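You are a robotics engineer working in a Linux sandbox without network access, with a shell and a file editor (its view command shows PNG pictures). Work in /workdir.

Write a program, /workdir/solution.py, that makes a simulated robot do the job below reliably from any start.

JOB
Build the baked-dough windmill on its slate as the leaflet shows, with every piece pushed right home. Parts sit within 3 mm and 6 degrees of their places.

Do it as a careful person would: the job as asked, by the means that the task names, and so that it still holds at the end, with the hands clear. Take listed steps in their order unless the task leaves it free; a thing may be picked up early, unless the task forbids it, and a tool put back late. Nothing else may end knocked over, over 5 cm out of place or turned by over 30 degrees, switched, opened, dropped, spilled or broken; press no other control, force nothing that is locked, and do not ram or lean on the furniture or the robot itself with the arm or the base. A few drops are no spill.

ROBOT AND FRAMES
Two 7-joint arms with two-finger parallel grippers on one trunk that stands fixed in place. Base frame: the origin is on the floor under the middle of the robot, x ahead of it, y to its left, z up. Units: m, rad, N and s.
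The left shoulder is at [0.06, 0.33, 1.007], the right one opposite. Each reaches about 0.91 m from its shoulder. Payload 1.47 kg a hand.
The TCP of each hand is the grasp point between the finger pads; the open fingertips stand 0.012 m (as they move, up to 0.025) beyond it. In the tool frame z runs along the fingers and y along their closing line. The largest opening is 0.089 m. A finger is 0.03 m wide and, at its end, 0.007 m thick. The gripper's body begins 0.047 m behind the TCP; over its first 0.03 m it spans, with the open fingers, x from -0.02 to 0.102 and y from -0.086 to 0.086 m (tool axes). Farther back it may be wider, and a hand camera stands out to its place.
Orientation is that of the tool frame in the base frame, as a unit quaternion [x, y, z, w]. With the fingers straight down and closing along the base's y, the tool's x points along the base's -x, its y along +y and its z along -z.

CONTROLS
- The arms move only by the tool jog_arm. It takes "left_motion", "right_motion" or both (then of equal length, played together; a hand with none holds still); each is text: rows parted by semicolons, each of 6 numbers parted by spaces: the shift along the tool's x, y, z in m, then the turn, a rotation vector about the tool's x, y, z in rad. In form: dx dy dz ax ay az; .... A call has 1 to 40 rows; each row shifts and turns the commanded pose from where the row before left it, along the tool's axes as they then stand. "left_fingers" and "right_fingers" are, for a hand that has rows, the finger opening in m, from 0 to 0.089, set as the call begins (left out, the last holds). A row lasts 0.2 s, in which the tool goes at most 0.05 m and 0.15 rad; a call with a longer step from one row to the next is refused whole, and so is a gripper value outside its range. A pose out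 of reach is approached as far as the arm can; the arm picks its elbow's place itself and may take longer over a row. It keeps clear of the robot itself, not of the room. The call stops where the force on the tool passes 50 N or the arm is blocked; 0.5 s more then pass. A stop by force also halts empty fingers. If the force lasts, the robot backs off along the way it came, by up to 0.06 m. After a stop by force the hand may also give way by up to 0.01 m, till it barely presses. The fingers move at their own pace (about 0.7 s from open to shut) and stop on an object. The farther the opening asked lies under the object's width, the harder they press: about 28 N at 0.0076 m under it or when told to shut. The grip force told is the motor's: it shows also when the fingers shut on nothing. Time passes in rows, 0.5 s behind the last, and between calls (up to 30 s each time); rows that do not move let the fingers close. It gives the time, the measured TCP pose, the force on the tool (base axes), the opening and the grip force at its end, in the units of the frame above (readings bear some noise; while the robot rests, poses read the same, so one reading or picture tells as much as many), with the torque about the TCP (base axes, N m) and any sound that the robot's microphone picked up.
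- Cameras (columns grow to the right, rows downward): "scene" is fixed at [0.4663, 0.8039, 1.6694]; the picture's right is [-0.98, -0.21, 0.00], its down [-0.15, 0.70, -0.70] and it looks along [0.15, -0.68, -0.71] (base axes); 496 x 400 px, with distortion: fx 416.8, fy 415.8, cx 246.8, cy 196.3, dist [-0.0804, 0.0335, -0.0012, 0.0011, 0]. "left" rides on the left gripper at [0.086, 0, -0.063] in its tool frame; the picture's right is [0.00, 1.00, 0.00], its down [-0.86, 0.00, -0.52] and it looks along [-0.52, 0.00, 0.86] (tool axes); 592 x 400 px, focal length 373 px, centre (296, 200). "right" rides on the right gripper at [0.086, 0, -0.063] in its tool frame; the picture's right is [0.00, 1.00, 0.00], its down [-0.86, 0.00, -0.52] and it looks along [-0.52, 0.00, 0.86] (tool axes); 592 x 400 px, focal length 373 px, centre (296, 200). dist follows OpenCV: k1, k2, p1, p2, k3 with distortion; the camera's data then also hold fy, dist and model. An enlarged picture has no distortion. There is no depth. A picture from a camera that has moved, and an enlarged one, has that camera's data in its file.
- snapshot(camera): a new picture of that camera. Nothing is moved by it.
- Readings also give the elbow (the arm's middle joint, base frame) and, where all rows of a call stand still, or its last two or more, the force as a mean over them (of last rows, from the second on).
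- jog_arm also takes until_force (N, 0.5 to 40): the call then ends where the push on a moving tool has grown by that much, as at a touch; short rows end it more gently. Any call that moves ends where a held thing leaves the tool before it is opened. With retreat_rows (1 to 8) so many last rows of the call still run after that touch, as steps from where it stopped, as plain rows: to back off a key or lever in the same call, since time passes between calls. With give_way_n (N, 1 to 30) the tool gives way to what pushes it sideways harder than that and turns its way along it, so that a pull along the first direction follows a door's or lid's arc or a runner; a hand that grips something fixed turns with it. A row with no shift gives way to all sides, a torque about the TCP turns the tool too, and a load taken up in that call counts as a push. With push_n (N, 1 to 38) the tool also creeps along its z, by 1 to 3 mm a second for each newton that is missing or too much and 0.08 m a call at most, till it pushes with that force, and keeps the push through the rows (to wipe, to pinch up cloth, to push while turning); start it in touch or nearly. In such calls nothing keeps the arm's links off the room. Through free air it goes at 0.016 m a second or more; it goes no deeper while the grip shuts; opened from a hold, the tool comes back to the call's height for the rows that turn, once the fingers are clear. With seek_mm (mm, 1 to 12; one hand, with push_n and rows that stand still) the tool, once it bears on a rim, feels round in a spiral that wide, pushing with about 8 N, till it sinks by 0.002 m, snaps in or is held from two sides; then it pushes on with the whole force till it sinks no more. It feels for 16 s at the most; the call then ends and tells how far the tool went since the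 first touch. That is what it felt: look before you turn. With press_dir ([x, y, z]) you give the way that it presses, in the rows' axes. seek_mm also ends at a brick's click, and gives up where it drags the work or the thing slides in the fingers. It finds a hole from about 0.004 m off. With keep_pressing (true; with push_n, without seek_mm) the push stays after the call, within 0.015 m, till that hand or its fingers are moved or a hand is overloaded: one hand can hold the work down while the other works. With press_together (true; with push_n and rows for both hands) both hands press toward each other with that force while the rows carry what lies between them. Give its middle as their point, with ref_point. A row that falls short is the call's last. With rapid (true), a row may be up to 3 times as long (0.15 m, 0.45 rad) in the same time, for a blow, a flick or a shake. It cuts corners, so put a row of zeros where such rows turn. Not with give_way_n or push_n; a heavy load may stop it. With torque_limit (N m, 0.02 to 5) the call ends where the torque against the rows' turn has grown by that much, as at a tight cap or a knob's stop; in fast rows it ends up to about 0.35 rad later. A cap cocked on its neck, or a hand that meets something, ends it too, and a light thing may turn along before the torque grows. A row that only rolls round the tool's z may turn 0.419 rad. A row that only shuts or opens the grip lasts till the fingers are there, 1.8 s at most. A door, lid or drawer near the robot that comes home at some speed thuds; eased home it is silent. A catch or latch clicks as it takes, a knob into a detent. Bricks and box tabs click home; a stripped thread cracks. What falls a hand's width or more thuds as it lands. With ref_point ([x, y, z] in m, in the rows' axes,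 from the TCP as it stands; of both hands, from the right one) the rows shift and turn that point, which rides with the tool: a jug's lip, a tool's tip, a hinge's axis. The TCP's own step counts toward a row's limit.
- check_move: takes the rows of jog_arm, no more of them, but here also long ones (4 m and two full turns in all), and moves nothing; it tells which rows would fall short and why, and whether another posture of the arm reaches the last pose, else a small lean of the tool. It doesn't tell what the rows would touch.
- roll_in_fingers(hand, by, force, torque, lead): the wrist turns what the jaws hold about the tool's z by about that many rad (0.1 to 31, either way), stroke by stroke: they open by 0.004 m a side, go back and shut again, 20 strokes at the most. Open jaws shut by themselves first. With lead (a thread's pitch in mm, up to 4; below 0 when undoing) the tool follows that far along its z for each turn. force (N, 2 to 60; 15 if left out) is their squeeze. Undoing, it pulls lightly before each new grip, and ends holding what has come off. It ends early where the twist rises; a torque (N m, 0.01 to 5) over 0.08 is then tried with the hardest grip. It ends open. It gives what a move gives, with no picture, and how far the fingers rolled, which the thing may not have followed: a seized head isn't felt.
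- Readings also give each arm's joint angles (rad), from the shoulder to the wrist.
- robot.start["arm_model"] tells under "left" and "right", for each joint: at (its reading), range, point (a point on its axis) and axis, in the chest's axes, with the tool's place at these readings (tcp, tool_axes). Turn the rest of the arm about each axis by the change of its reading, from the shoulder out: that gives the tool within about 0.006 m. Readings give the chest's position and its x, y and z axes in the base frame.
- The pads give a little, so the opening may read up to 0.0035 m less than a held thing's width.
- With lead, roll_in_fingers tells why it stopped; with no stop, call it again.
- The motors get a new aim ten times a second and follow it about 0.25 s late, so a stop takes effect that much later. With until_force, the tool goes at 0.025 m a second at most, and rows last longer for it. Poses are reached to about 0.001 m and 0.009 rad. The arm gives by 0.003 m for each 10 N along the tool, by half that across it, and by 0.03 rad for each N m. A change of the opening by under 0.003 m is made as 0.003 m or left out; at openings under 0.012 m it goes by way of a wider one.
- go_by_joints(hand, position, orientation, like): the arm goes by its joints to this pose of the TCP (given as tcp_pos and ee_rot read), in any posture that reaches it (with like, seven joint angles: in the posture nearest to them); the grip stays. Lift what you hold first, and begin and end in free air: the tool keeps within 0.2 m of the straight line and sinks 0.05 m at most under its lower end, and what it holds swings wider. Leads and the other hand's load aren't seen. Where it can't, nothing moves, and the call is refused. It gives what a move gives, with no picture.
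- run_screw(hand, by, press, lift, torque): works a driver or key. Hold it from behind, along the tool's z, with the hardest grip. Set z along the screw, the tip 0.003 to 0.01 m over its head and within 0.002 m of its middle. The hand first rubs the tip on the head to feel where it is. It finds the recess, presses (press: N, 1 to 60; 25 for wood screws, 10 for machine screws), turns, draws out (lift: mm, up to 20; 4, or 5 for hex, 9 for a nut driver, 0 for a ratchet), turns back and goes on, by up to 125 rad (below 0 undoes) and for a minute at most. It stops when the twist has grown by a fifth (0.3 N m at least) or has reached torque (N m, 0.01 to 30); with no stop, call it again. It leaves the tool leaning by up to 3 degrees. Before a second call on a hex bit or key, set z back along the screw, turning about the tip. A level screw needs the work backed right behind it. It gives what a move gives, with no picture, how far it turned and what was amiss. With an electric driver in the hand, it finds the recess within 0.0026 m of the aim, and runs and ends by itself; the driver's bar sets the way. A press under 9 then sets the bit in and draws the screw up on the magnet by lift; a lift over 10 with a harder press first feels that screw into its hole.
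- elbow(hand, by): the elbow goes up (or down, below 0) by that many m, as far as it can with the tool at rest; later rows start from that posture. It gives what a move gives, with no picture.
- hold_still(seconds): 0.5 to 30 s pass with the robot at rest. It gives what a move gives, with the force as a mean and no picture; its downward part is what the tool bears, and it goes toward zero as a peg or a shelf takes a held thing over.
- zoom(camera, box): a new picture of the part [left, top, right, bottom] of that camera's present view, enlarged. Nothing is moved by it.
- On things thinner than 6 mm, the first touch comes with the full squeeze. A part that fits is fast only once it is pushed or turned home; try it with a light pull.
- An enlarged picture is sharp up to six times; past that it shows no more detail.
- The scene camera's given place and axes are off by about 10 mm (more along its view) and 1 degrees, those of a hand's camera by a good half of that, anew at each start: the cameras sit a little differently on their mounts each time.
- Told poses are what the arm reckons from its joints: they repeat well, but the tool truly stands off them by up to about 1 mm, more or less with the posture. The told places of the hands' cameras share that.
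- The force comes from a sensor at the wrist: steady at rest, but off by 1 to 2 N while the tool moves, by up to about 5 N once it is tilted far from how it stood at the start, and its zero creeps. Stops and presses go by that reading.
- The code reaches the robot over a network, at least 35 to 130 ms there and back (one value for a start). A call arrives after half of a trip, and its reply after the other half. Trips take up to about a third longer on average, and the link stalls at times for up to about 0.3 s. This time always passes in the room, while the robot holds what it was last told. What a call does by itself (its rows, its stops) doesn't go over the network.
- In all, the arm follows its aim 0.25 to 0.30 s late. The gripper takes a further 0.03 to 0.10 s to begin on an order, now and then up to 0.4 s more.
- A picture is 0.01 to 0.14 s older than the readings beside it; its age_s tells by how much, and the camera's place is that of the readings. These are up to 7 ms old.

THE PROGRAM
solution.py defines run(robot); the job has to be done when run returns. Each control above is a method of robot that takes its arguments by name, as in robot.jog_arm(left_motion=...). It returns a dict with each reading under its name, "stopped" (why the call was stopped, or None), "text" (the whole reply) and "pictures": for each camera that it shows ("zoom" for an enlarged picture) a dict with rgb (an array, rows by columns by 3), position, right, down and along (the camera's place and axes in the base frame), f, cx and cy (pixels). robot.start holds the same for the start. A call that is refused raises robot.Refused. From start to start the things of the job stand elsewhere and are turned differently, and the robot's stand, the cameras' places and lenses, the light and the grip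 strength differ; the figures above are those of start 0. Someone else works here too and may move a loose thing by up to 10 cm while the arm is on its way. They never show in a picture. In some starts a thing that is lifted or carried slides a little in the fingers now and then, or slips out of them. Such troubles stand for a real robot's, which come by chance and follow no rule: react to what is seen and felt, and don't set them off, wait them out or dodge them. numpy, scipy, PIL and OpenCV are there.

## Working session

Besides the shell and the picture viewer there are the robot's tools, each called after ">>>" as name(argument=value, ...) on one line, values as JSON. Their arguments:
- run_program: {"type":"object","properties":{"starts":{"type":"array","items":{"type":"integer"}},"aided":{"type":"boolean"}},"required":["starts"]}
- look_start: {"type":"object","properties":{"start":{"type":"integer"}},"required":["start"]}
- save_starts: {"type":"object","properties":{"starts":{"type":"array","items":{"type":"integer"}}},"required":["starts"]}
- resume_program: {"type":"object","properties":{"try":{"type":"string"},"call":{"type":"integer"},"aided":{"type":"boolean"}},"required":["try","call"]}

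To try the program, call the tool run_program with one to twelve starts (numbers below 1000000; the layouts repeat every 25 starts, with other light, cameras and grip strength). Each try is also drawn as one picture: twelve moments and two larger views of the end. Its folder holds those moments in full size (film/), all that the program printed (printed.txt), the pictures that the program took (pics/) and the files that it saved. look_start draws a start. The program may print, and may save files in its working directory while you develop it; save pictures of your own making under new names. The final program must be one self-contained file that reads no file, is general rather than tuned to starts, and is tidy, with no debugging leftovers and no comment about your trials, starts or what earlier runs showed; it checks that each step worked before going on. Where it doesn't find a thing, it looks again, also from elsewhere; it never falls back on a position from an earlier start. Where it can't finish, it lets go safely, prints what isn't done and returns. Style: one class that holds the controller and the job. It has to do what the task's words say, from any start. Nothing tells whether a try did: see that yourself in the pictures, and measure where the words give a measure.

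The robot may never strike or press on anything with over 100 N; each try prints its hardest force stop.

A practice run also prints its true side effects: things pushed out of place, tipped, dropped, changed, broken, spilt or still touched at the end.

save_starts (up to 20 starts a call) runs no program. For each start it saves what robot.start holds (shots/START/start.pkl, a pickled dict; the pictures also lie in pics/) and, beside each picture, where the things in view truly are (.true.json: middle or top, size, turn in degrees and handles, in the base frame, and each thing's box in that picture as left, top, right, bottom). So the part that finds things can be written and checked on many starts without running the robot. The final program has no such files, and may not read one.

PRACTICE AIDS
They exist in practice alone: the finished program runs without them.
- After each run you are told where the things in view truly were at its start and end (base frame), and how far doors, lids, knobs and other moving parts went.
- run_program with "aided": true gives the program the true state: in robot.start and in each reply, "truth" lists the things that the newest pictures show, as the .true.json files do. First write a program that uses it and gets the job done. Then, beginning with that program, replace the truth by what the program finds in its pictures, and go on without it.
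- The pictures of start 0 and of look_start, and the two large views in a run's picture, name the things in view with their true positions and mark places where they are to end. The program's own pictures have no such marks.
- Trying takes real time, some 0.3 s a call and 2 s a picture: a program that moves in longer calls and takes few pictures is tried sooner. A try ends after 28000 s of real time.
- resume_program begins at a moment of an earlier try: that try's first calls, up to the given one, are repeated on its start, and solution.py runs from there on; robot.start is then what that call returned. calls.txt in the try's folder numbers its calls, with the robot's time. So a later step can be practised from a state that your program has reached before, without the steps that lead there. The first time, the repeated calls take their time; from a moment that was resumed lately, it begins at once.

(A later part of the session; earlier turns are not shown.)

```bash
cd /workdir && ls && wc -l src/*.py && cat build.sh && ls runs | tail -12 && ls runs/026_start159/*.pkl | tail -8 && ls runs/026_start174/*.pkl | tail -8
```

```text
__pycache__
build.sh
dev
pics
runs
shots
solution.py
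src
src_022
src_023
src_024
src_025
src_026
start0
summ.py
   214 src/a_geom.py
    77 src/b_arm.py
   151 src/c_parts.py
   199 src/d_sight.py
   221 src/e_hunt.py
   140 src/f_plan.py
  1023 src/g_main.py
  2025 total
#!/bin/sh
# build.sh: dev/sol.py only; build.sh go: plain solution.py; build.sh dev "{cfg}" [state.pkl ...]: solution.py with hooks
cd /workdir && cat src/[a-h]_*.py > dev/sol.py
[ "$1" = go ] && cp dev/sol.py solution.py
if [ "$1" = dev ]; then
  cp dev/sol.py solution.py; echo "CFG=${2:-dict()}" >> solution.py
  shift; shift
  python -c "import base64,zlib,sys; print('CFG[\"states\"]=%r'%[base64.b64encode(zlib.compress(open(f,'rb').read())).decode() for f in sys.argv[1:]])" "$@" >> solution.py
  cat dev/hooks.py >> solution.py
fi
python -m py_compile solution.py dev/sol.py
025_start145
025_start146
025_start147
025_start148
026_start152
026_start157
026_start159
026_start164
026_start165
026_start170
026_start171
026_start174
runs/026_start159/s0669_spot.pkl
runs/026_start159/s0679_route.pkl
runs/026_start159/s0681_spot.pkl
runs/026_start159/s0691_route.pkl
runs/026_start159/s0693_spot.pkl
runs/026_start159/s0703_route.pkl
runs/026_start159/s0705_spot.pkl
runs/026_start159/s0717_end.pkl
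runs/026_start174/s0434_route.pkl
runs/026_start174/s0441_hunt.pkl
runs/026_start174/s0441_route.pkl
runs/026_start174/s0448_hunt.pkl
runs/026_start174/s0448_route.pkl
runs/026_start174/s0455_hunt.pkl
runs/026_start174/s0455_route.pkl
runs/026_start174/s0457_end.pkl
```

```bash
cd /workdir && cat dev/hooks.py
```

```text
# ======== DEV HOOKS
import pickle, time, traceback, base64, zlib
np.set_printoptions(precision=1, suppress=True, linewidth=200)
TN={'little flour sack':'flour sack','large tower storey':'large storey','medium tower storey':'medium storey','small tower storey':'small storey','dark windmill roof':'roof','windmill base':'base','square axle':'axle','hub ring':'hub cap','dark sail cross-arm':'dark sail','light sail cross-arm':'light sail','slotted drying block':'rack'}
CFG=globals().get('CFG',{}); UPRIGHT=CFG.get('upright',UPRIGHT)
class Spy:
    def __init__(s,robot,n=0):
        s.r=robot; s.n=n; s.start=robot.start; s.Refused=robot.Refused; s.truth=robot.start.get('truth',[]); s.t=robot.start['time_s']
    def __getattr__(s,name):
        f=getattr(s.r,name)
        def call(**kw):
            s.n+=1
            try: out=f(**kw)
            except s.Refused as e: LOG('REFUSED',name,e); raise
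            s.t=out.get('time_s',s.t)
            if out.get('pictures') and 'truth' in out: s.truth=out['truth']
            h='left' if 'left_motion' in kw else 'right'
            if out.get('stopped') or 'until_force' in kw: LOG('STOP' if out.get('stopped') else 'free',(out['stopped'] or '')[:CFG.get('cut',0)] if 'as much as was asked' in (out['stopped'] or '') else out['stopped'] or '',np.array(out[h+'_tcp_pos'])*1000,'F',out[h+'_force'],'M',out[h+'_moment'])
            extra=[l for l in out.get('text','').split('\n') if l and not l.startswith(('left_','right_','chest','time_s','left joints','right joints','stopped'))] if name in('jog_arm','go_by_joints') else []
            if extra: LOG('TEXT',extra)
            return out
        return call
SPY=None; T0=time.time(); DEPTH=[0]
def LOG(*a):
    with open('log.txt','a') as f: print(f'{SPY.n:4d} {SPY.t:5.0f}s '+' '*DEPTH[0],*a,file=f)
def state_of(w):
    al=[w.base,w.rack,w.board]+w.pieces
    return dict(things=[{k:v for k,v in vars(t).items() if k not in('kind','form','seat')} for t in al],board=None if w.board.form is None else w.board.form.corners,lenses={h:dict(vars(l)) for h,l in w.lenses.items()},
                now={k:v for k,v in w.now.items() if k not in('pictures','truth','arm_model')},built=[next(i for i,t in enumerate(al) if t is b) for b in w.built],n=SPY.n if SPY else 0,arms=w.arms,truth=SPY.truth if SPY else [])
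def restore(w,s):
    al=[w.base,w.rack,w.board]+w.pieces
    for t,d in zip(al,s['things']): vars(t).update(d)
    if s['board'] is not None: w.board.form=shape([solid(s['board']/MM,'board')],spacing=6)
    for h,l in s['lenses'].items(): vars(w.lenses[h]).update(l)
    w.built=[al[i] for i in s['built']]; w.arms=s['arms']
    for t,(name,carrier,place,depth) in zip(w.built[1:],leaflet()): t.seat=SimpleNamespace(parent=next(b for b in w.built if b.name==carrier),place=place,depth=depth*MM)
def dump(w,tag,**kw):
    pickle.dump(dict(state_of(w),**kw),open(f's{SPY.n:04d}_{tag}.pkl','wb'))
def vinfo(views): return [v.info for v in views]
def idx(w,t): return next(i for i,x in enumerate([w.base,w.rack,w.board]+w.pieces) if x is t)
def vs_truth(w,t):
    if t.frame is None: return ''
    c=[(length(w.middle(t)-x['centre']),x) for x in SPY.truth if TN.get(x['name'],x['name'])==t.name]
    if not c: return ''
    x=min(c,key=lambda a:a[0])[1]
    bt=[y for y in SPY.truth if y['name']=='windmill base']; d=w.middle(w.base)-bt[0]['centre'] if bt and t is not w.base else 0
    return f"err {(w.middle(t)-x['centre']-d)*1000} y{np.degrees(np.arctan2(t.frame[1,0],t.frame[0,0])):.1f}/{x['yaw']:.0f} t{np.degrees(np.arccos(np.clip(t.frame[2,2],-1,1))):.1f}/{x['tilt']}"
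def wrap(name,before=None,after=None):
    f=getattr(Windmill,name)
    def g(w,*a,**k):
        t=time.process_time(); b=before(w,*a,**k) if before else None; DEPTH[0]+=1
        try: r=f(w,*a,**k)
        except RuntimeError as e: DEPTH[0]-=1; LOG('!!',name,e); raise
        DEPTH[0]-=1
        if after: after(w,r,b,f'[{time.process_time()-t:.1f}s]',*a,**k)
        return r
    setattr(Windmill,name,g)
def a_look(w,v,b,t,hand,*a,**k): v.info=dict(n=SPY.n,hand=hand,place=w.tool(hand)[:3,3]-w.lenses[hand].shift,opening=v.opening,other=w.tool(OTHER[hand]),oo=w.opening(OTHER[hand]))
wrap('look',None,a_look)
wrap('find_base',None,lambda w,r,b,t:LOG('base',w.base.frame[:3,3],vs_truth(w,w.base),t))
wrap('calibrate',lambda w,h:dump(w,'cal'),lambda w,r,b,t,h:LOG('calibrated',h,w.lenses[h].mount[:3,3]*1000,turn_of(w.lenses[h].mount)*1000,w.lenses[h].shift*1000,vs_truth(w,w.base),t))
def b_hunt(w,th,views,st,sp):
    if th.name=='gallery deck' and th.frame is None: dump(w,'survey',views=vinfo(views),truth0=SPY.start.get('truth'))
    elif th.frame is not None: dump(w,'hunt',views=vinfo(views),i=idx(w,th),stances=st,spots=sp)
wrap('hunt',b_hunt,lambda w,r,b,t,th,*a:LOG('hunt',th.name,round(th.mark,2),w.middle(th)*1000,vs_truth(w,th),t))
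wrap('tell_apart',lambda w,a,b:a.frame,lambda w,r,b,t,a,o:LOG('tell_apart swapped',a.frame is not b,vs_truth(w,a)))
wrap('seek',lambda w,th:LOG('seek',th.name))
def b_spot(w,th,views): dump(w,'spot',views=vinfo(views),i=idx(w,th)); return th.frame
wrap('spot',b_spot,lambda w,r,b,t,th,v:LOG('spot',th.name,round(refine(v,th.form,th.frame,NEARLY,(),w.screens(th))[1],2),'moved',np.array(offset(th.kind,th.frame,b))*[1000,57.3],vs_truth(w,th),t))
LAST=[0]
def b_reg(w,views,about,things,leeways,*a):
    if LAST[0]!=SPY.n: LAST[0]=SPY.n; dump(w,'reg',views=vinfo(views),i=[idx(w,t) for t in things],args=(about,leeways,*a))
def a_reg(w,r,b,t,views,about,things,*a):
    moved,frames,marks=r.moved,r.frames,r.marks; o=f'reg{len(views)}/{a[1] if len(a)==2 else "t"} mill {marks[0]:.2f} {(apply(moved,about)-about)*1000}{np.degrees(turn_of(moved))}'
    for th,f,m in zip(things,frames,marks[1:]):
        g=f if th.hand else inv(moved)@f; R=w.tool(th.hand)[:3,:3] if th.hand else np.eye(3)
        o+=f' | {th.name} {m:.2f} {(apply(g,th.form.middle)-w.middle(th))@R*1000}{np.degrees(turn_of(g@inv(th.frame)))@R} '+vs_truth(w,SimpleNamespace(**dict(vars(th),frame=inv(moved)@f)))
    LOG(o)
wrap('register',b_reg,a_reg)
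def b_route(w,th,seat,*a,**k): dump(w,'route',i=idx(w,th))
wrap('route',b_route,lambda w,p,b,t,th,*a,**k:LOG('route NONE',t) if not p else LOG('route',th.name,p.hand,'final' if p.target.seat is a[0] else 'SLOT' if p.target.seat else 'REST',round(p.cost,2),'w',round(p.width*1000),'z src',(p.start@p.tool)[:3,2].round(2).tolist(),'dst',(p.goal@p.tool)[:3,2].round(2).tolist(),t))
wrap('pick',None,lambda w,r,b,t,th,p:LOG('picked',r,'o',w.opening(p.hand),'F',w.now[p.hand+'_finger_force'],t))
def b_let(w,h):
    th=w.load(h); LOG('let go',th and th.name,w.now[h+'_force'],w.now['stopped'] and 'by force',th and w.middle(th)*1000)
wrap('let_go',b_let)
wrap('watch',None,lambda w,r,b,t,h,*a:LOG('watch',r,(w.tool(OTHER[h])@CAMERA)[:3,2],t))
wrap('verify',None,lambda w,r,b,t,th,*a:LOG('VERIFIED',th.name,vs_truth(w,th),'local',apply(inv(w.base.frame),w.middle(th))*1000))
def b_mount(w,name,*a):
    dump(w,'mount'); LOG('==== MOUNT',name,f'real {time.time()-T0:.0f}')
    if len(w.built)-1>=CFG.get('stop',99): raise SystemExit
wrap('mount',b_mount)
for nm in ('travel','insert','set_down'): wrap(nm)
wrap('check_base',lambda w:LOG('check_base'),lambda w,r,b,t:LOG('base',round(w.base.mark,2),w.base.frame[:3,3]*1000,round(w.askew(),1),vs_truth(w,w.base),t))
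wrap('swivel',lambda w,c:(dump(w,'swivel'),LOG('SWIVEL',c*1000)))
wrap('route_aside',None,lambda w,p,b,t,th:p and LOG('aside',th.name,p.hand,round(p.cost,2),apply(p.goal,th.form.middle)*1000,t))
for nm in ('put_away','abandon','draw_out'): wrap(nm,lambda w,t,nm=nm:LOG(nm,t.name))
def a_sight(w,r,b,t,eyes,th,*a,**k):
    if not r: return LOG('short NONE')
    e=w.short_of(th,r); LOG('short',e[:3]*1000,np.degrees(e[3:]),np.array(r.marks)*10,'home',(r.home@th.grasp)[:3,3]*1000,t)
wrap('felt',None,lambda w,r,b,t,h:LOG('felt',r.tolist(),w.tool(h)[:3,3]*1000))
def true_off(w):
    b=[y for y in SPY.truth if y['name']=='windmill base']; o=''
    for t in w.built[11:]:
        c=[x for x in SPY.truth if TN.get(x['name'],x['name'])==t.name]
        mine=(w.middle(t)-apply(w.due(t),t.form.middle))*1000
        o+=f" {t.name[:3]} {mine[0]:.1f},{mine[1]:.1f}"
        if b and c: d=(np.array(c[0]['centre'])-b[0]['centre']-apply(w.due(t),t.form.middle)+w.middle(w.base))*1000; o+=f"/{d[0]:.0f},{d[1]:.0f}"
    return o
wrap('gauge',None,lambda w,r,b,t:LOG('GAUGE',r[:2]*1000,true_off(w),t))
wrap('plumb',None,lambda w,r,b,t,*a:LOG('PLUMB',r,t))
wrap('close_on',None,lambda w,r,b,t,th,p:p.rise[2]==MM and LOG('PLUMB hold',p.hand,round(p.width*1000),round(p.cost,1),(p.start@p.tool)[:3,2].round(2).tolist(),'o',w.opening(p.hand),'F',w.now[p.hand+'_finger_force'],w.now[p.hand+'_force']))
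wrap('slide_in',None,lambda w,r,b,t,*a:LOG('slide_in',r))
wrap('sight',None,a_sight)
_mount=Windmill.mount
def soft_mount(w,name,*a):
    try: _mount(w,name,*a)
    except RuntimeError as e:
        if name not in CFG.get('optional',()): raise
        print('SKIPPED',name); w.finish()
Windmill.mount=soft_mount
def run(robot):
    global SPY
    sts=[pickle.loads(zlib.decompress(base64.b64decode(x))) for x in CFG.get('states',[])]
    st=min(sts,key=lambda x:abs(x['now']['time_s']-robot.start['time_s'])) if sts and robot.start['time_s']>1 else None
    SPY=Spy(robot,st['n'] if st else 0)
    if st: SPY.start=dict(robot.start,**st['now'],arm_model=None,pictures={h:dict(f=l['focal']) for h,l in st['lenses'].items()}); globals()['arm_model']=lambda s,h: st['arms'][h]
    w=Windmill(SPY)
    if st:
        restore(w,st); w.survey=lambda:None; full=leaflet(); mount=w.mount; skip=[1+max([i for i,l in enumerate(full) if any(b.name==l[0] for b in w.built) and (i==0 or full[i-1][0]!=l[0] or sum(b.name==l[0] for b in w.built)>1)],default=-1)]
        def m(*a):
            if skip[0]: skip[0]-=1
            else: mount(*a)
        w.mount=m
    try: w.build()
    except SystemExit: pass
    except Exception: LOG(traceback.format_exc()); print(traceback.format_exc()[-600:])
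    LOG('END',len(w.built)-1,f'real {time.time()-T0:.0f}'); dump(w,'end')
```

```bash
cd /workdir && sed -n 1,330p src/g_main.py
```

```text
# ---------------------------------------------------------------- the job

HANDS = ('left', 'right')
OTHER = {'left': 'right', 'right': 'left'}
SIDE = {'left': 1, 'right': -1}
PARKED = {hand: pose([0.36, 0.5 * side, 1.08], Z * side * 25 * DEG) @ spin(Y, -20) @ spin(X, 180) for hand, side in SIDE.items()}
ABOVE_ALL = TABLE + 0.1
HOVER = 18 * MM
LIFT = 30 * MM
FOUND = 0.3
CLEAR = 0.48
TRIES = 10
TIPPING = 0.9
UPRIGHT = 1.2 * MM
SWEEP = 0.165
IN_SLOTS = 66 * MM
FLAT = np.array([5 * MM, 5 * MM, 0.25 * MM, 0.003, 0.003, 0.3])
NEARLY = np.array([1.5 * MM, 1.5 * MM, 0.25 * MM, 0.005, 0.005, 0.03])
FREE = np.array([5 * MM, 5 * MM, 2 * MM, 0.2, 0.2, 0.3])
IN_HAND = np.array([1.5 * MM, 0.4 * MM, 1.5 * MM, 0.008, 0.012, 0.015])
SLID = np.array([5 * MM, 0.3 * MM, 5 * MM, 0.01, 0.15, 0.02])
MISTOLD = np.array([2.5 * MM, 2.5 * MM, 2 * MM, 0.004, 0.004, 0.007])
SEATED = np.array([MM, MM, 0.3 * MM, 0.003, 0.003, 0.02])
HUNG = np.array([1.5 * MM, 1.5 * MM, 1.5 * MM, 0.015, 0.015, 0.015])
LOOSE = np.array([3 * MM, 3 * MM, 3 * MM, 0.015, 0.015, 0.03])
DITHER = 0.7 * MM * np.array([0 * X, 1.5 * Z, X - 1.5 * Z, -X, Y, -Y])
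PLAINEST_FIRST = ('gallery deck', 'dark sail', 'roof', 'large storey', 'medium storey', 'small storey', 'light sail', 'two-window wall',
                  'door wall', 'one-window wall', 'picket fence', 'wheat sheaf', 'axle', 'hub cap', 'flour sack', 'doorstep', 'finial')


class Windmill:
    """Drives both arms and builds the mill. A step that goes wrong raises RuntimeError and is tried anew."""

    def __init__(self, robot):
        self.robot, self.now = robot, robot.start
        self.arms = {hand: arm_model(robot.start, hand) for hand in HANDS}
        self.lenses = {hand: SimpleNamespace(mount=np.eye(4), shift=np.zeros(3), dough=USUAL_DOUGH, focal=robot.start['pictures'][hand]['f'])
                       for hand in HANDS}
        self.kit = kit()
        self.base, self.rack, self.board = self.thing('base'), self.thing('rack'), self.thing('board')
        self.pieces = [self.thing(name) for name, *_ in leaflet()]
        self.built, self.reserved = [self.base], np.zeros((0, 2))

    def thing(self, name):
        kind = self.kit.get(name)
        return SimpleNamespace(name=name, kind=kind, form=kind and kind.form, frame=None, mark=0, studied=False, hand=None, grasp=None, width=None, seat=None)

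    # ------------------------------------------------------------ the room

    def things(self, *but):
        return [t for t in (self.board, self.rack, self.base, *self.pieces) if t.frame is not None and not any(t is b for b in but)]

    def supports(self):
        return [t for t in (self.board, self.rack, self.base) if t.frame is not None]

    def load(self, hand):
        return next((t for t in self.pieces if t.hand == hand), None)

    def middle(self, thing):
        return apply(thing.frame, thing.form.middle)

    def cloud(self, *but):
        return np.vstack([np.zeros((0, 3))] + [apply(t.frame, t.form.cloud) for t in self.things(*but)])

    def screens(self, *but):
        """What may hide a thing from a camera."""
        return [(t.form, t.frame, -0.7 * MM if t is self.board or t is self.rack or t is self.base else MM) for t in self.things(*but)]

    def ground(self, spots):
        """The height of the table, board, rack or base at spots."""
        heights = np.full(spots.shape[:-1], TABLE)
        for top in self.supports():
            half = top.form.corners.max(axis=0)[:2] - 2 * MM
            over = np.all(np.abs((spots - top.frame[:2, 3]) @ top.frame[:2, :2]) < half, axis=-1)
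            heights = np.where(over, np.maximum(heights, top.frame[2, 3]), heights)
        return heights

    def back(self):
        """How far ahead the leaflet's stand may begin."""
        return max([apply(t.frame, t.form.corners)[:, 0].max() for t in self.supports()], default=0.8) + 15 * MM

    def headroom(self, form, frame):
        """The room that a shape leaves to the ground (counted twice) and to the leaning leaflet."""
        corners = apply(frame, form.corners)
        return min(2 * (corners[:, 2] - self.ground(corners[:, :2])).min(), (self.back() + 0.27 * (corners[:, 2] - TABLE) - corners[:, 0]).min())

    # ------------------------------------------------------------ moving

    def tool(self, hand):
        return pose(self.now[hand + '_tcp_pos'] + self.lenses[hand].shift, Rotation.from_quat(self.now[hand + '_ee_rot']).as_rotvec())

    def angles(self, hand):
        return np.array([self.now[hand + '_joint angles']])

    def opening(self, hand):
        return self.now[hand + '_opening']

    def move(self, hand, path=(), opening=None, rest=2, **options):
        """Leads a hand through poses, one a row; tells whether it got to their end without a stop."""
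        poses = [self.tool(hand), *path]
        poses = np.array(poses + poses[-1:] * rest)
        steps = inv(poses[:-1]) @ poses[1:]
        rows = [' '.join(f'{value:.6f}' for value in row) for row in np.column_stack([steps[:, :3, 3], turn_of(steps)])]
        if opening is not None:
            options[hand + '_fingers'] = float(np.clip(opening, 0, 0.089))
        for first in range(0, len(rows), 40):
            self.now = self.robot.jog_arm(**{hand + '_motion': '; '.join(rows[first:first + 40])}, **options)
            if self.now['stopped']:
                break
        load = self.load(hand)
        if load:
            load.frame = self.tool(hand) @ load.grasp
            if not self.gripping(hand):
                load.hand, place = None, self.middle(load)
                load.frame = shifted(load.frame, Z * (self.ground(place[:2]) + 0.01 - place[2]))
                self.lose(load, 'slipped out')
        return not self.now['stopped']

    def glide(self, hand, goal, stride=0.02, **options):
        return self.move(hand, straight(self.tool(hand), goal, stride), **options)

    def gripping(self, hand):
        return self.now[hand + '_finger_force'] > 2

    def room_at(self, hand, tools, opening):
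        """For each tool pose in turn: the clearance of the hand with its load, and their lowest point."""
        load, spans = self.load(hand), [round(value / MM) for value in (self.opening(hand), opening or self.opening(hand))]
        cloud = self.cloud(load)
        for tool in tools:
            bodies = [(gripper(max(spans), min(spans)), tool)] + ([(load.form, tool @ load.grasp)] if load else [])
            yield (min(min(nearness(*body, cloud), self.headroom(*body)) for body in bodies),
                   min(apply(frame, form.corners)[:, 2].min() for form, frame in bodies))

    def apart(self, hand, postures):
        """Which postures keep an arm well away from the other."""
        other = limbs(self.arms[OTHER[hand]], self.angles(OTHER[hand]))[0]
        return length(limbs(self.arms[hand], postures)[:, :, None] - other).min(axis=(1, 2)) > 0.17

    def ways(self, hand, goal, opening):
        """Paths to a pose that keep clear of all things, the shortest first: straight, or up, across and down."""
        arm, ends = self.arms[hand], (self.tool(hand), goal)
        rooms = [room for room, _ in self.room_at(hand, ends, opening)]
        if length((goal - ends[0])[:3, 3]) < 0.08 and length(turn_of(inv(ends[0]) @ goal)) < 0.5:
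            if all(room > min(*rooms, 0.02) - 2 * MM for room, _ in self.room_at(hand, straight(*ends, 0.01), opening)):
                yield straight(*ends)
        shifts = np.array([(-back, 0, up) for up in (0, 0.03, 0.06, 0.1, 0.15, 0.2, 0.26) for back in (0, 0.05, 0.12)])
        vias = [shifted(end, shifts) for end in ends]
        reached = [np.flatnonzero(np.isfinite(effort(arm, via)) | (length(shifts) == 0)) for via in vias]

        @lru_cache(maxsize=None)
        def open_exit(end, index):
            path = straight(ends[end], vias[end][index], 0.012)
            needs = np.minimum(0.02, min(rooms[end], 3 * MM) - MM + 0.25 * length((path - ends[end])[:, :3, 3]))
            found = list(self.room_at(hand, path, opening))
            return all(room > need for (room, _), need in zip(found, needs)) and found[-1][0] > 0.02 and found[-1][1] > ABOVE_ALL

        for first, last in sorted(product(*reached), key=lambda pair: np.abs(shifts[list(pair)]).sum()):
            if open_exit(0, first) and open_exit(1, last):
                across = swing(arm, vias[0][first], vias[1][last])
                fine = np.vstack([straight(a, b, 0.02) for a, b in zip(across, across[1:])] + [across[:1]])
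                if all(room > 0.02 and low > ABOVE_ALL - 0.01 for room, low in self.room_at(hand, fine[RANDOM.permutation(len(fine))], opening)):
                    yield np.vstack([straight(ends[0], vias[0][first]), [vias[0][first]], across, [vias[1][last]], straight(vias[1][last], goal, 0.025)])

    def reach(self, hand, goal, opening=None):
        """Takes a hand to a pose if there is a way; tells whether there was."""
        for path in islice(self.ways(hand, goal, opening), 8):
            postures = postures_along(self.arms[hand], self.angles(hand), path)
            if postures is not None and self.apart(hand, postures).all():
                if not self.move(hand, path, opening) or length((self.tool(hand) - goal)[:3, 3]) > 0.015:
                    raise RuntimeError(f'the {hand} arm was held up on its way')
                return True
        return False

    def travel(self, hand, goal, opening=None):
        if not self.reach(hand, goal, opening):
            self.park(OTHER[hand])
            self.park(hand)
            if not self.reach(hand, goal, opening):
                raise RuntimeError(f'there is no way for the {hand} hand')

    def drift(self, hand):
        return np.abs(posture(self.arms[hand], self.tool(hand)[None])[0] - self.angles(hand)).max()

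    def park(self, hand):
        """Takes a hand out of the way, with its elbow up."""
        goal = PARKED[hand]
        away = length((self.tool(hand) - goal)[:3, 3]) > 0.02
        if away and self.base.frame is not None and self.reach(hand, goal):
            away = False
        elif away and self.tool(hand)[2, 3] < 1:
            self.glide(hand, shifted(self.tool(hand), [-0.03, 0, 1.03 - self.tool(hand)[2, 3]]))
        if away or self.drift(hand) > 0.2:
            self.now = self.robot.go_by_joints(hand=hand, position=(goal[:3, 3] - self.lenses[hand].shift).tolist(),
                                               like=posture(self.arms[hand], goal[None])[0][0].tolist(),
                                               orientation=Rotation.from_matrix(goal[:3, :3]).as_quat().tolist())

    # ------------------------------------------------------------ looking

    def look(self, hand, target=None, field=0.1):
        """A picture from a hand; with a target, enlarged to about that field (m from top to bottom) around it."""
        lens, whole = self.lenses[hand], np.array([592, 400])
        if target is None:
            picture = self.robot.snapshot(camera=hand)['pictures'][hand]
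        else:
            point = apply(inv(self.tool(hand) @ CAMERA @ lens.mount), target)
            half = whole * np.clip(field * lens.focal / point[2] / whole[1], 0.17, 1) / 2
            centre = np.clip(whole / 2 + lens.focal * point[:2] / point[2], half, whole - half)
            picture = self.robot.zoom(camera=hand, box=np.rint([*(centre - half), *(centre + half)]).astype(int).tolist())['pictures']['zoom']
        view = view_of(picture, hand, self.tool(hand)[:3, 3], self.opening(hand), self.lenses)
        view.screens.append((gripper(*[round(self.opening(OTHER[hand]) / MM)] * 2), self.tool(OTHER[hand]), 2 * MM))
        return view

    def aim(self, hand, points, distance, costs, wrist=None, but=()):
        """Brings a hand's camera to see points, from the cheapest direction that is free; tells whether there was one."""
        arm, target = self.arms[hand], np.mean(points, axis=0)
        ways = np.flatnonzero(costs < 3.5)
        tools = viewpoints(target, SPHERE[ways], distance)
        flat = tools.reshape(-1, 4, 4)
        postures, _ = posture(arm, flat)
        turning = 0.1 * np.abs(postures - self.angles(hand)).sum(axis=1) if wrist is None else 1.5 * np.abs(postures[:, 6] - wrist)
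        fit = (apply(flat, gripper(89, 89).corners)[..., 2].min(axis=1) > ABOVE_ALL + 0.005) & self.apart(hand, postures)
        totals = np.where(fit, effort(arm, flat) + turning, np.inf).reshape(len(ways), -1) + costs[ways, None]
        screens = self.screens(*but) + [(gripper(*[round(self.opening(OTHER[hand]) / MM)] * 2), self.tool(OTHER[hand]), 0)]
        for row, way in zip(totals, SPHERE[ways]):
            if row.min() < totals.min() + 4:
                row += 4 * np.mean(np.any([hides(form, apply(inv(frame), points), apply(inv(frame), target - distance * way), margin)
                                           for form, frame, margin in screens], axis=0))
        order = np.argsort(totals, axis=None)[:min(400, np.isfinite(totals).sum())]
        clear = (tool for tool, (room, _) in zip(flat[order], self.room_at(hand, flat[order], 0.089)) if room > 0.025)
        return any(self.reach(hand, tool, None if self.load(hand) else 0.089) for tool in islice(clear, 0, 40, 8))

    def overview(self, hand, target, heading=0, slant=0, distance=0.33, wrist=0):
        """A list of one picture of a place, or of none where the hand cannot get it in view."""
        return [self.look(hand)] if self.aim(hand, [target], distance, slanting(heading, slant), wrist, self.things()) else []

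    def find_base(self):
        """Finds the base in a picture from high up."""
        kind = self.base.kind
        for hand, target in (('left', (0.64, 0.03)), ('right', (0.64, -0.1)), ('left', (0.55, 0.25)), ('right', (0.55, -0.3))):
            self.park(OTHER[hand])
            views = [] if self.load(hand) else self.overview(hand, np.array([*target, TABLE]), distance=0.48)
            if views:
                spots = spots_within(np.subtract(target, 0.22), np.add(target, 0.22), grain(kind.form)).reshape(-1, 1, 2)
                frames = np.float32(pose(np.insert(spots, 2, TABLE + 0.034, axis=2))) @ np.float32(headings(kind, np.eye(4)))
                mark, frame = search(views, kind, frames.reshape(-1, 4, 4), [8 * MM, 8 * MM, 10 * MM, 0.015, 0.015, 0.1], [])[0]
                if mark > FOUND:
                    return self.base_at(levelled(frame, TABLE + 0.034))
        raise RuntimeError('the base is not to be seen')

    def check_base(self):
        """Takes the place of the base anew, looking far and wide if it is not about where it was."""
        hand = 'right' if self.load('left') else 'left'
        for lost in (False, True):
            if lost:
                self.find_base()
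            self.park(OTHER[hand])
            views = [view for heading in (-70, 70) for view in self.overview(hand, self.base.frame[:3, 3], heading, 20)]
            frame, self.base.mark, _ = refine(views, self.base.form, self.base.frame, FLAT, (24, 12, 8, 5, 3, 2), self.screens(self.base))
            if self.base.mark > FOUND:
                return self.base_at(levelled(frame, self.base.frame[2, 3]))
        raise RuntimeError('the base does not look as it should')

    def base_at(self, frame):
        """Notes a new pose of the base, and takes what is built on it along."""
        for thing in self.built[1:]:
            thing.frame = frame @ inv(self.base.frame) @ thing.frame
        self.base.frame = frame

    def calibrate(self, hand):
        """Finds from the base and the fingers how a camera truly sits and how it shows the dough."""
        start, form, lens = self.base.frame, self.base.form, self.lenses[hand]
        views = [view for wrist in (-1.3, 0, 1.3) for view in self.overview(hand, start[:3, 3], distance=0.31, wrist=wrist)]
        spread = np.concatenate([[8 * MM] * 3, [0.015] * 3, [10 * MM, 10 * MM, 2 * MM, 0.002, 0.002, 0.05], *[[0.5 * MM] * 3 + [0.001] * 3] * len(views)])

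        def placing(numbers):
            back, frame = inv(pose(numbers[:3], numbers[3:6])), nudged(start, start[:3, 3], numbers[6:12])
            slips = numbers[12:].reshape(-1, 2, 3)
            return [back @ inv(view.told @ pose(*slip)) @ frame for view, slip in zip(views, slips)] + [back @ inv(CAMERA)] * len(views)

        numbers, frame = np.zeros(len(spread)), start
        for reaches, own in (((32, 12, 8, 6), []), ((5, 3, 2), []), ((8, 6, 4, 3), views), ((2, 1.5), views)):
            seen = [sighting(view, form, frame, view.screens) for view in views]
            numbers = adjust(seen + [finger_sighting(view) for view in own], placing, spread, reaches, numbers)
            lens.mount, frame = pose(numbers[:3], numbers[3:6]), nudged(start, start[:3, 3], numbers[6:12])
        self.base.mark = agreement(seen, placing(numbers))[0]
        if len(views) < 2 or self.base.mark < FOUND:
            lens.mount = np.eye(4)
            raise RuntimeError(f'the {hand} camera does not show the base where it should be')
        lens.dough = np.median(np.vstack([rgb[colours == 'brown'] for rgb, colours in (colours_seen(v, form, frame, []) for v in views)]), axis=0)
        if hand == HANDS[0]:
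            self.base_at(levelled(frame, start[2, 3]))
        lens.shift = (self.base.frame - frame)[:3, 3]
        views[1].told = shifted(views[1].told, lens.shift)
        return views[1:2]

    def scan(self, hand):
        """Pictures of a hand's half of the board, from above and from aslant."""
        side, views = SIDE[hand], []
        for back, out, heading, slant in ((0.19, 0.08, 0, 0), (0.1, 0.3, 60, 45), (0, 0.31, 0, 0), (0.18, 0.35, 0, 0), (0.12, 0.27, -70, 45)):
            views += self.overview(hand, self.base.frame[:3, 3] + [-back, out * side, -0.02], heading * side, slant)
        self.park(hand)
        return views

    def survey(self):
        """Calibrates both cameras and finds everything."""
        views = []
        for hand in HANDS:
            self.park(hand)
        self.find_base()
        for hand in HANDS:
            views += self.calibrate(hand) + self.scan(hand)
        self.board.form, self.board.frame = find_board(views, self.base.frame[:2, 3], TABLE + 0.012)
        self.find_rack(views)
        self.find_pieces(views)
        for thing in self.pieces:
            with suppress(RuntimeError):
                self.make_sure_of(thing)
        self.tell_apart(*self.pieces[:2])

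    def find_rack(self, views):
        kind, spots = self.rack.kind, self.spots(grain(self.rack.form))
        self.rack.frame = None
        spots = spots[np.all([np.isclose(self.ground(spots + 0.08 * way), on_board(spots)) for way in SPHERE[240:260, :2]], axis=0)]
        frames = lying(kind.form, headings(kind, np.eye(4)), spots, on_board)
        self.rack.frame = levelled(search(views, kind, frames, FLAT, self.screens() + [(self.base.form, self.base.frame, MM)])[0][1], TABLE + 0.026)

    def find_pieces(self, views):
        for thing in sorted(self.pieces, key=lambda t: PLAINEST_FIRST.index(t.name)):
```

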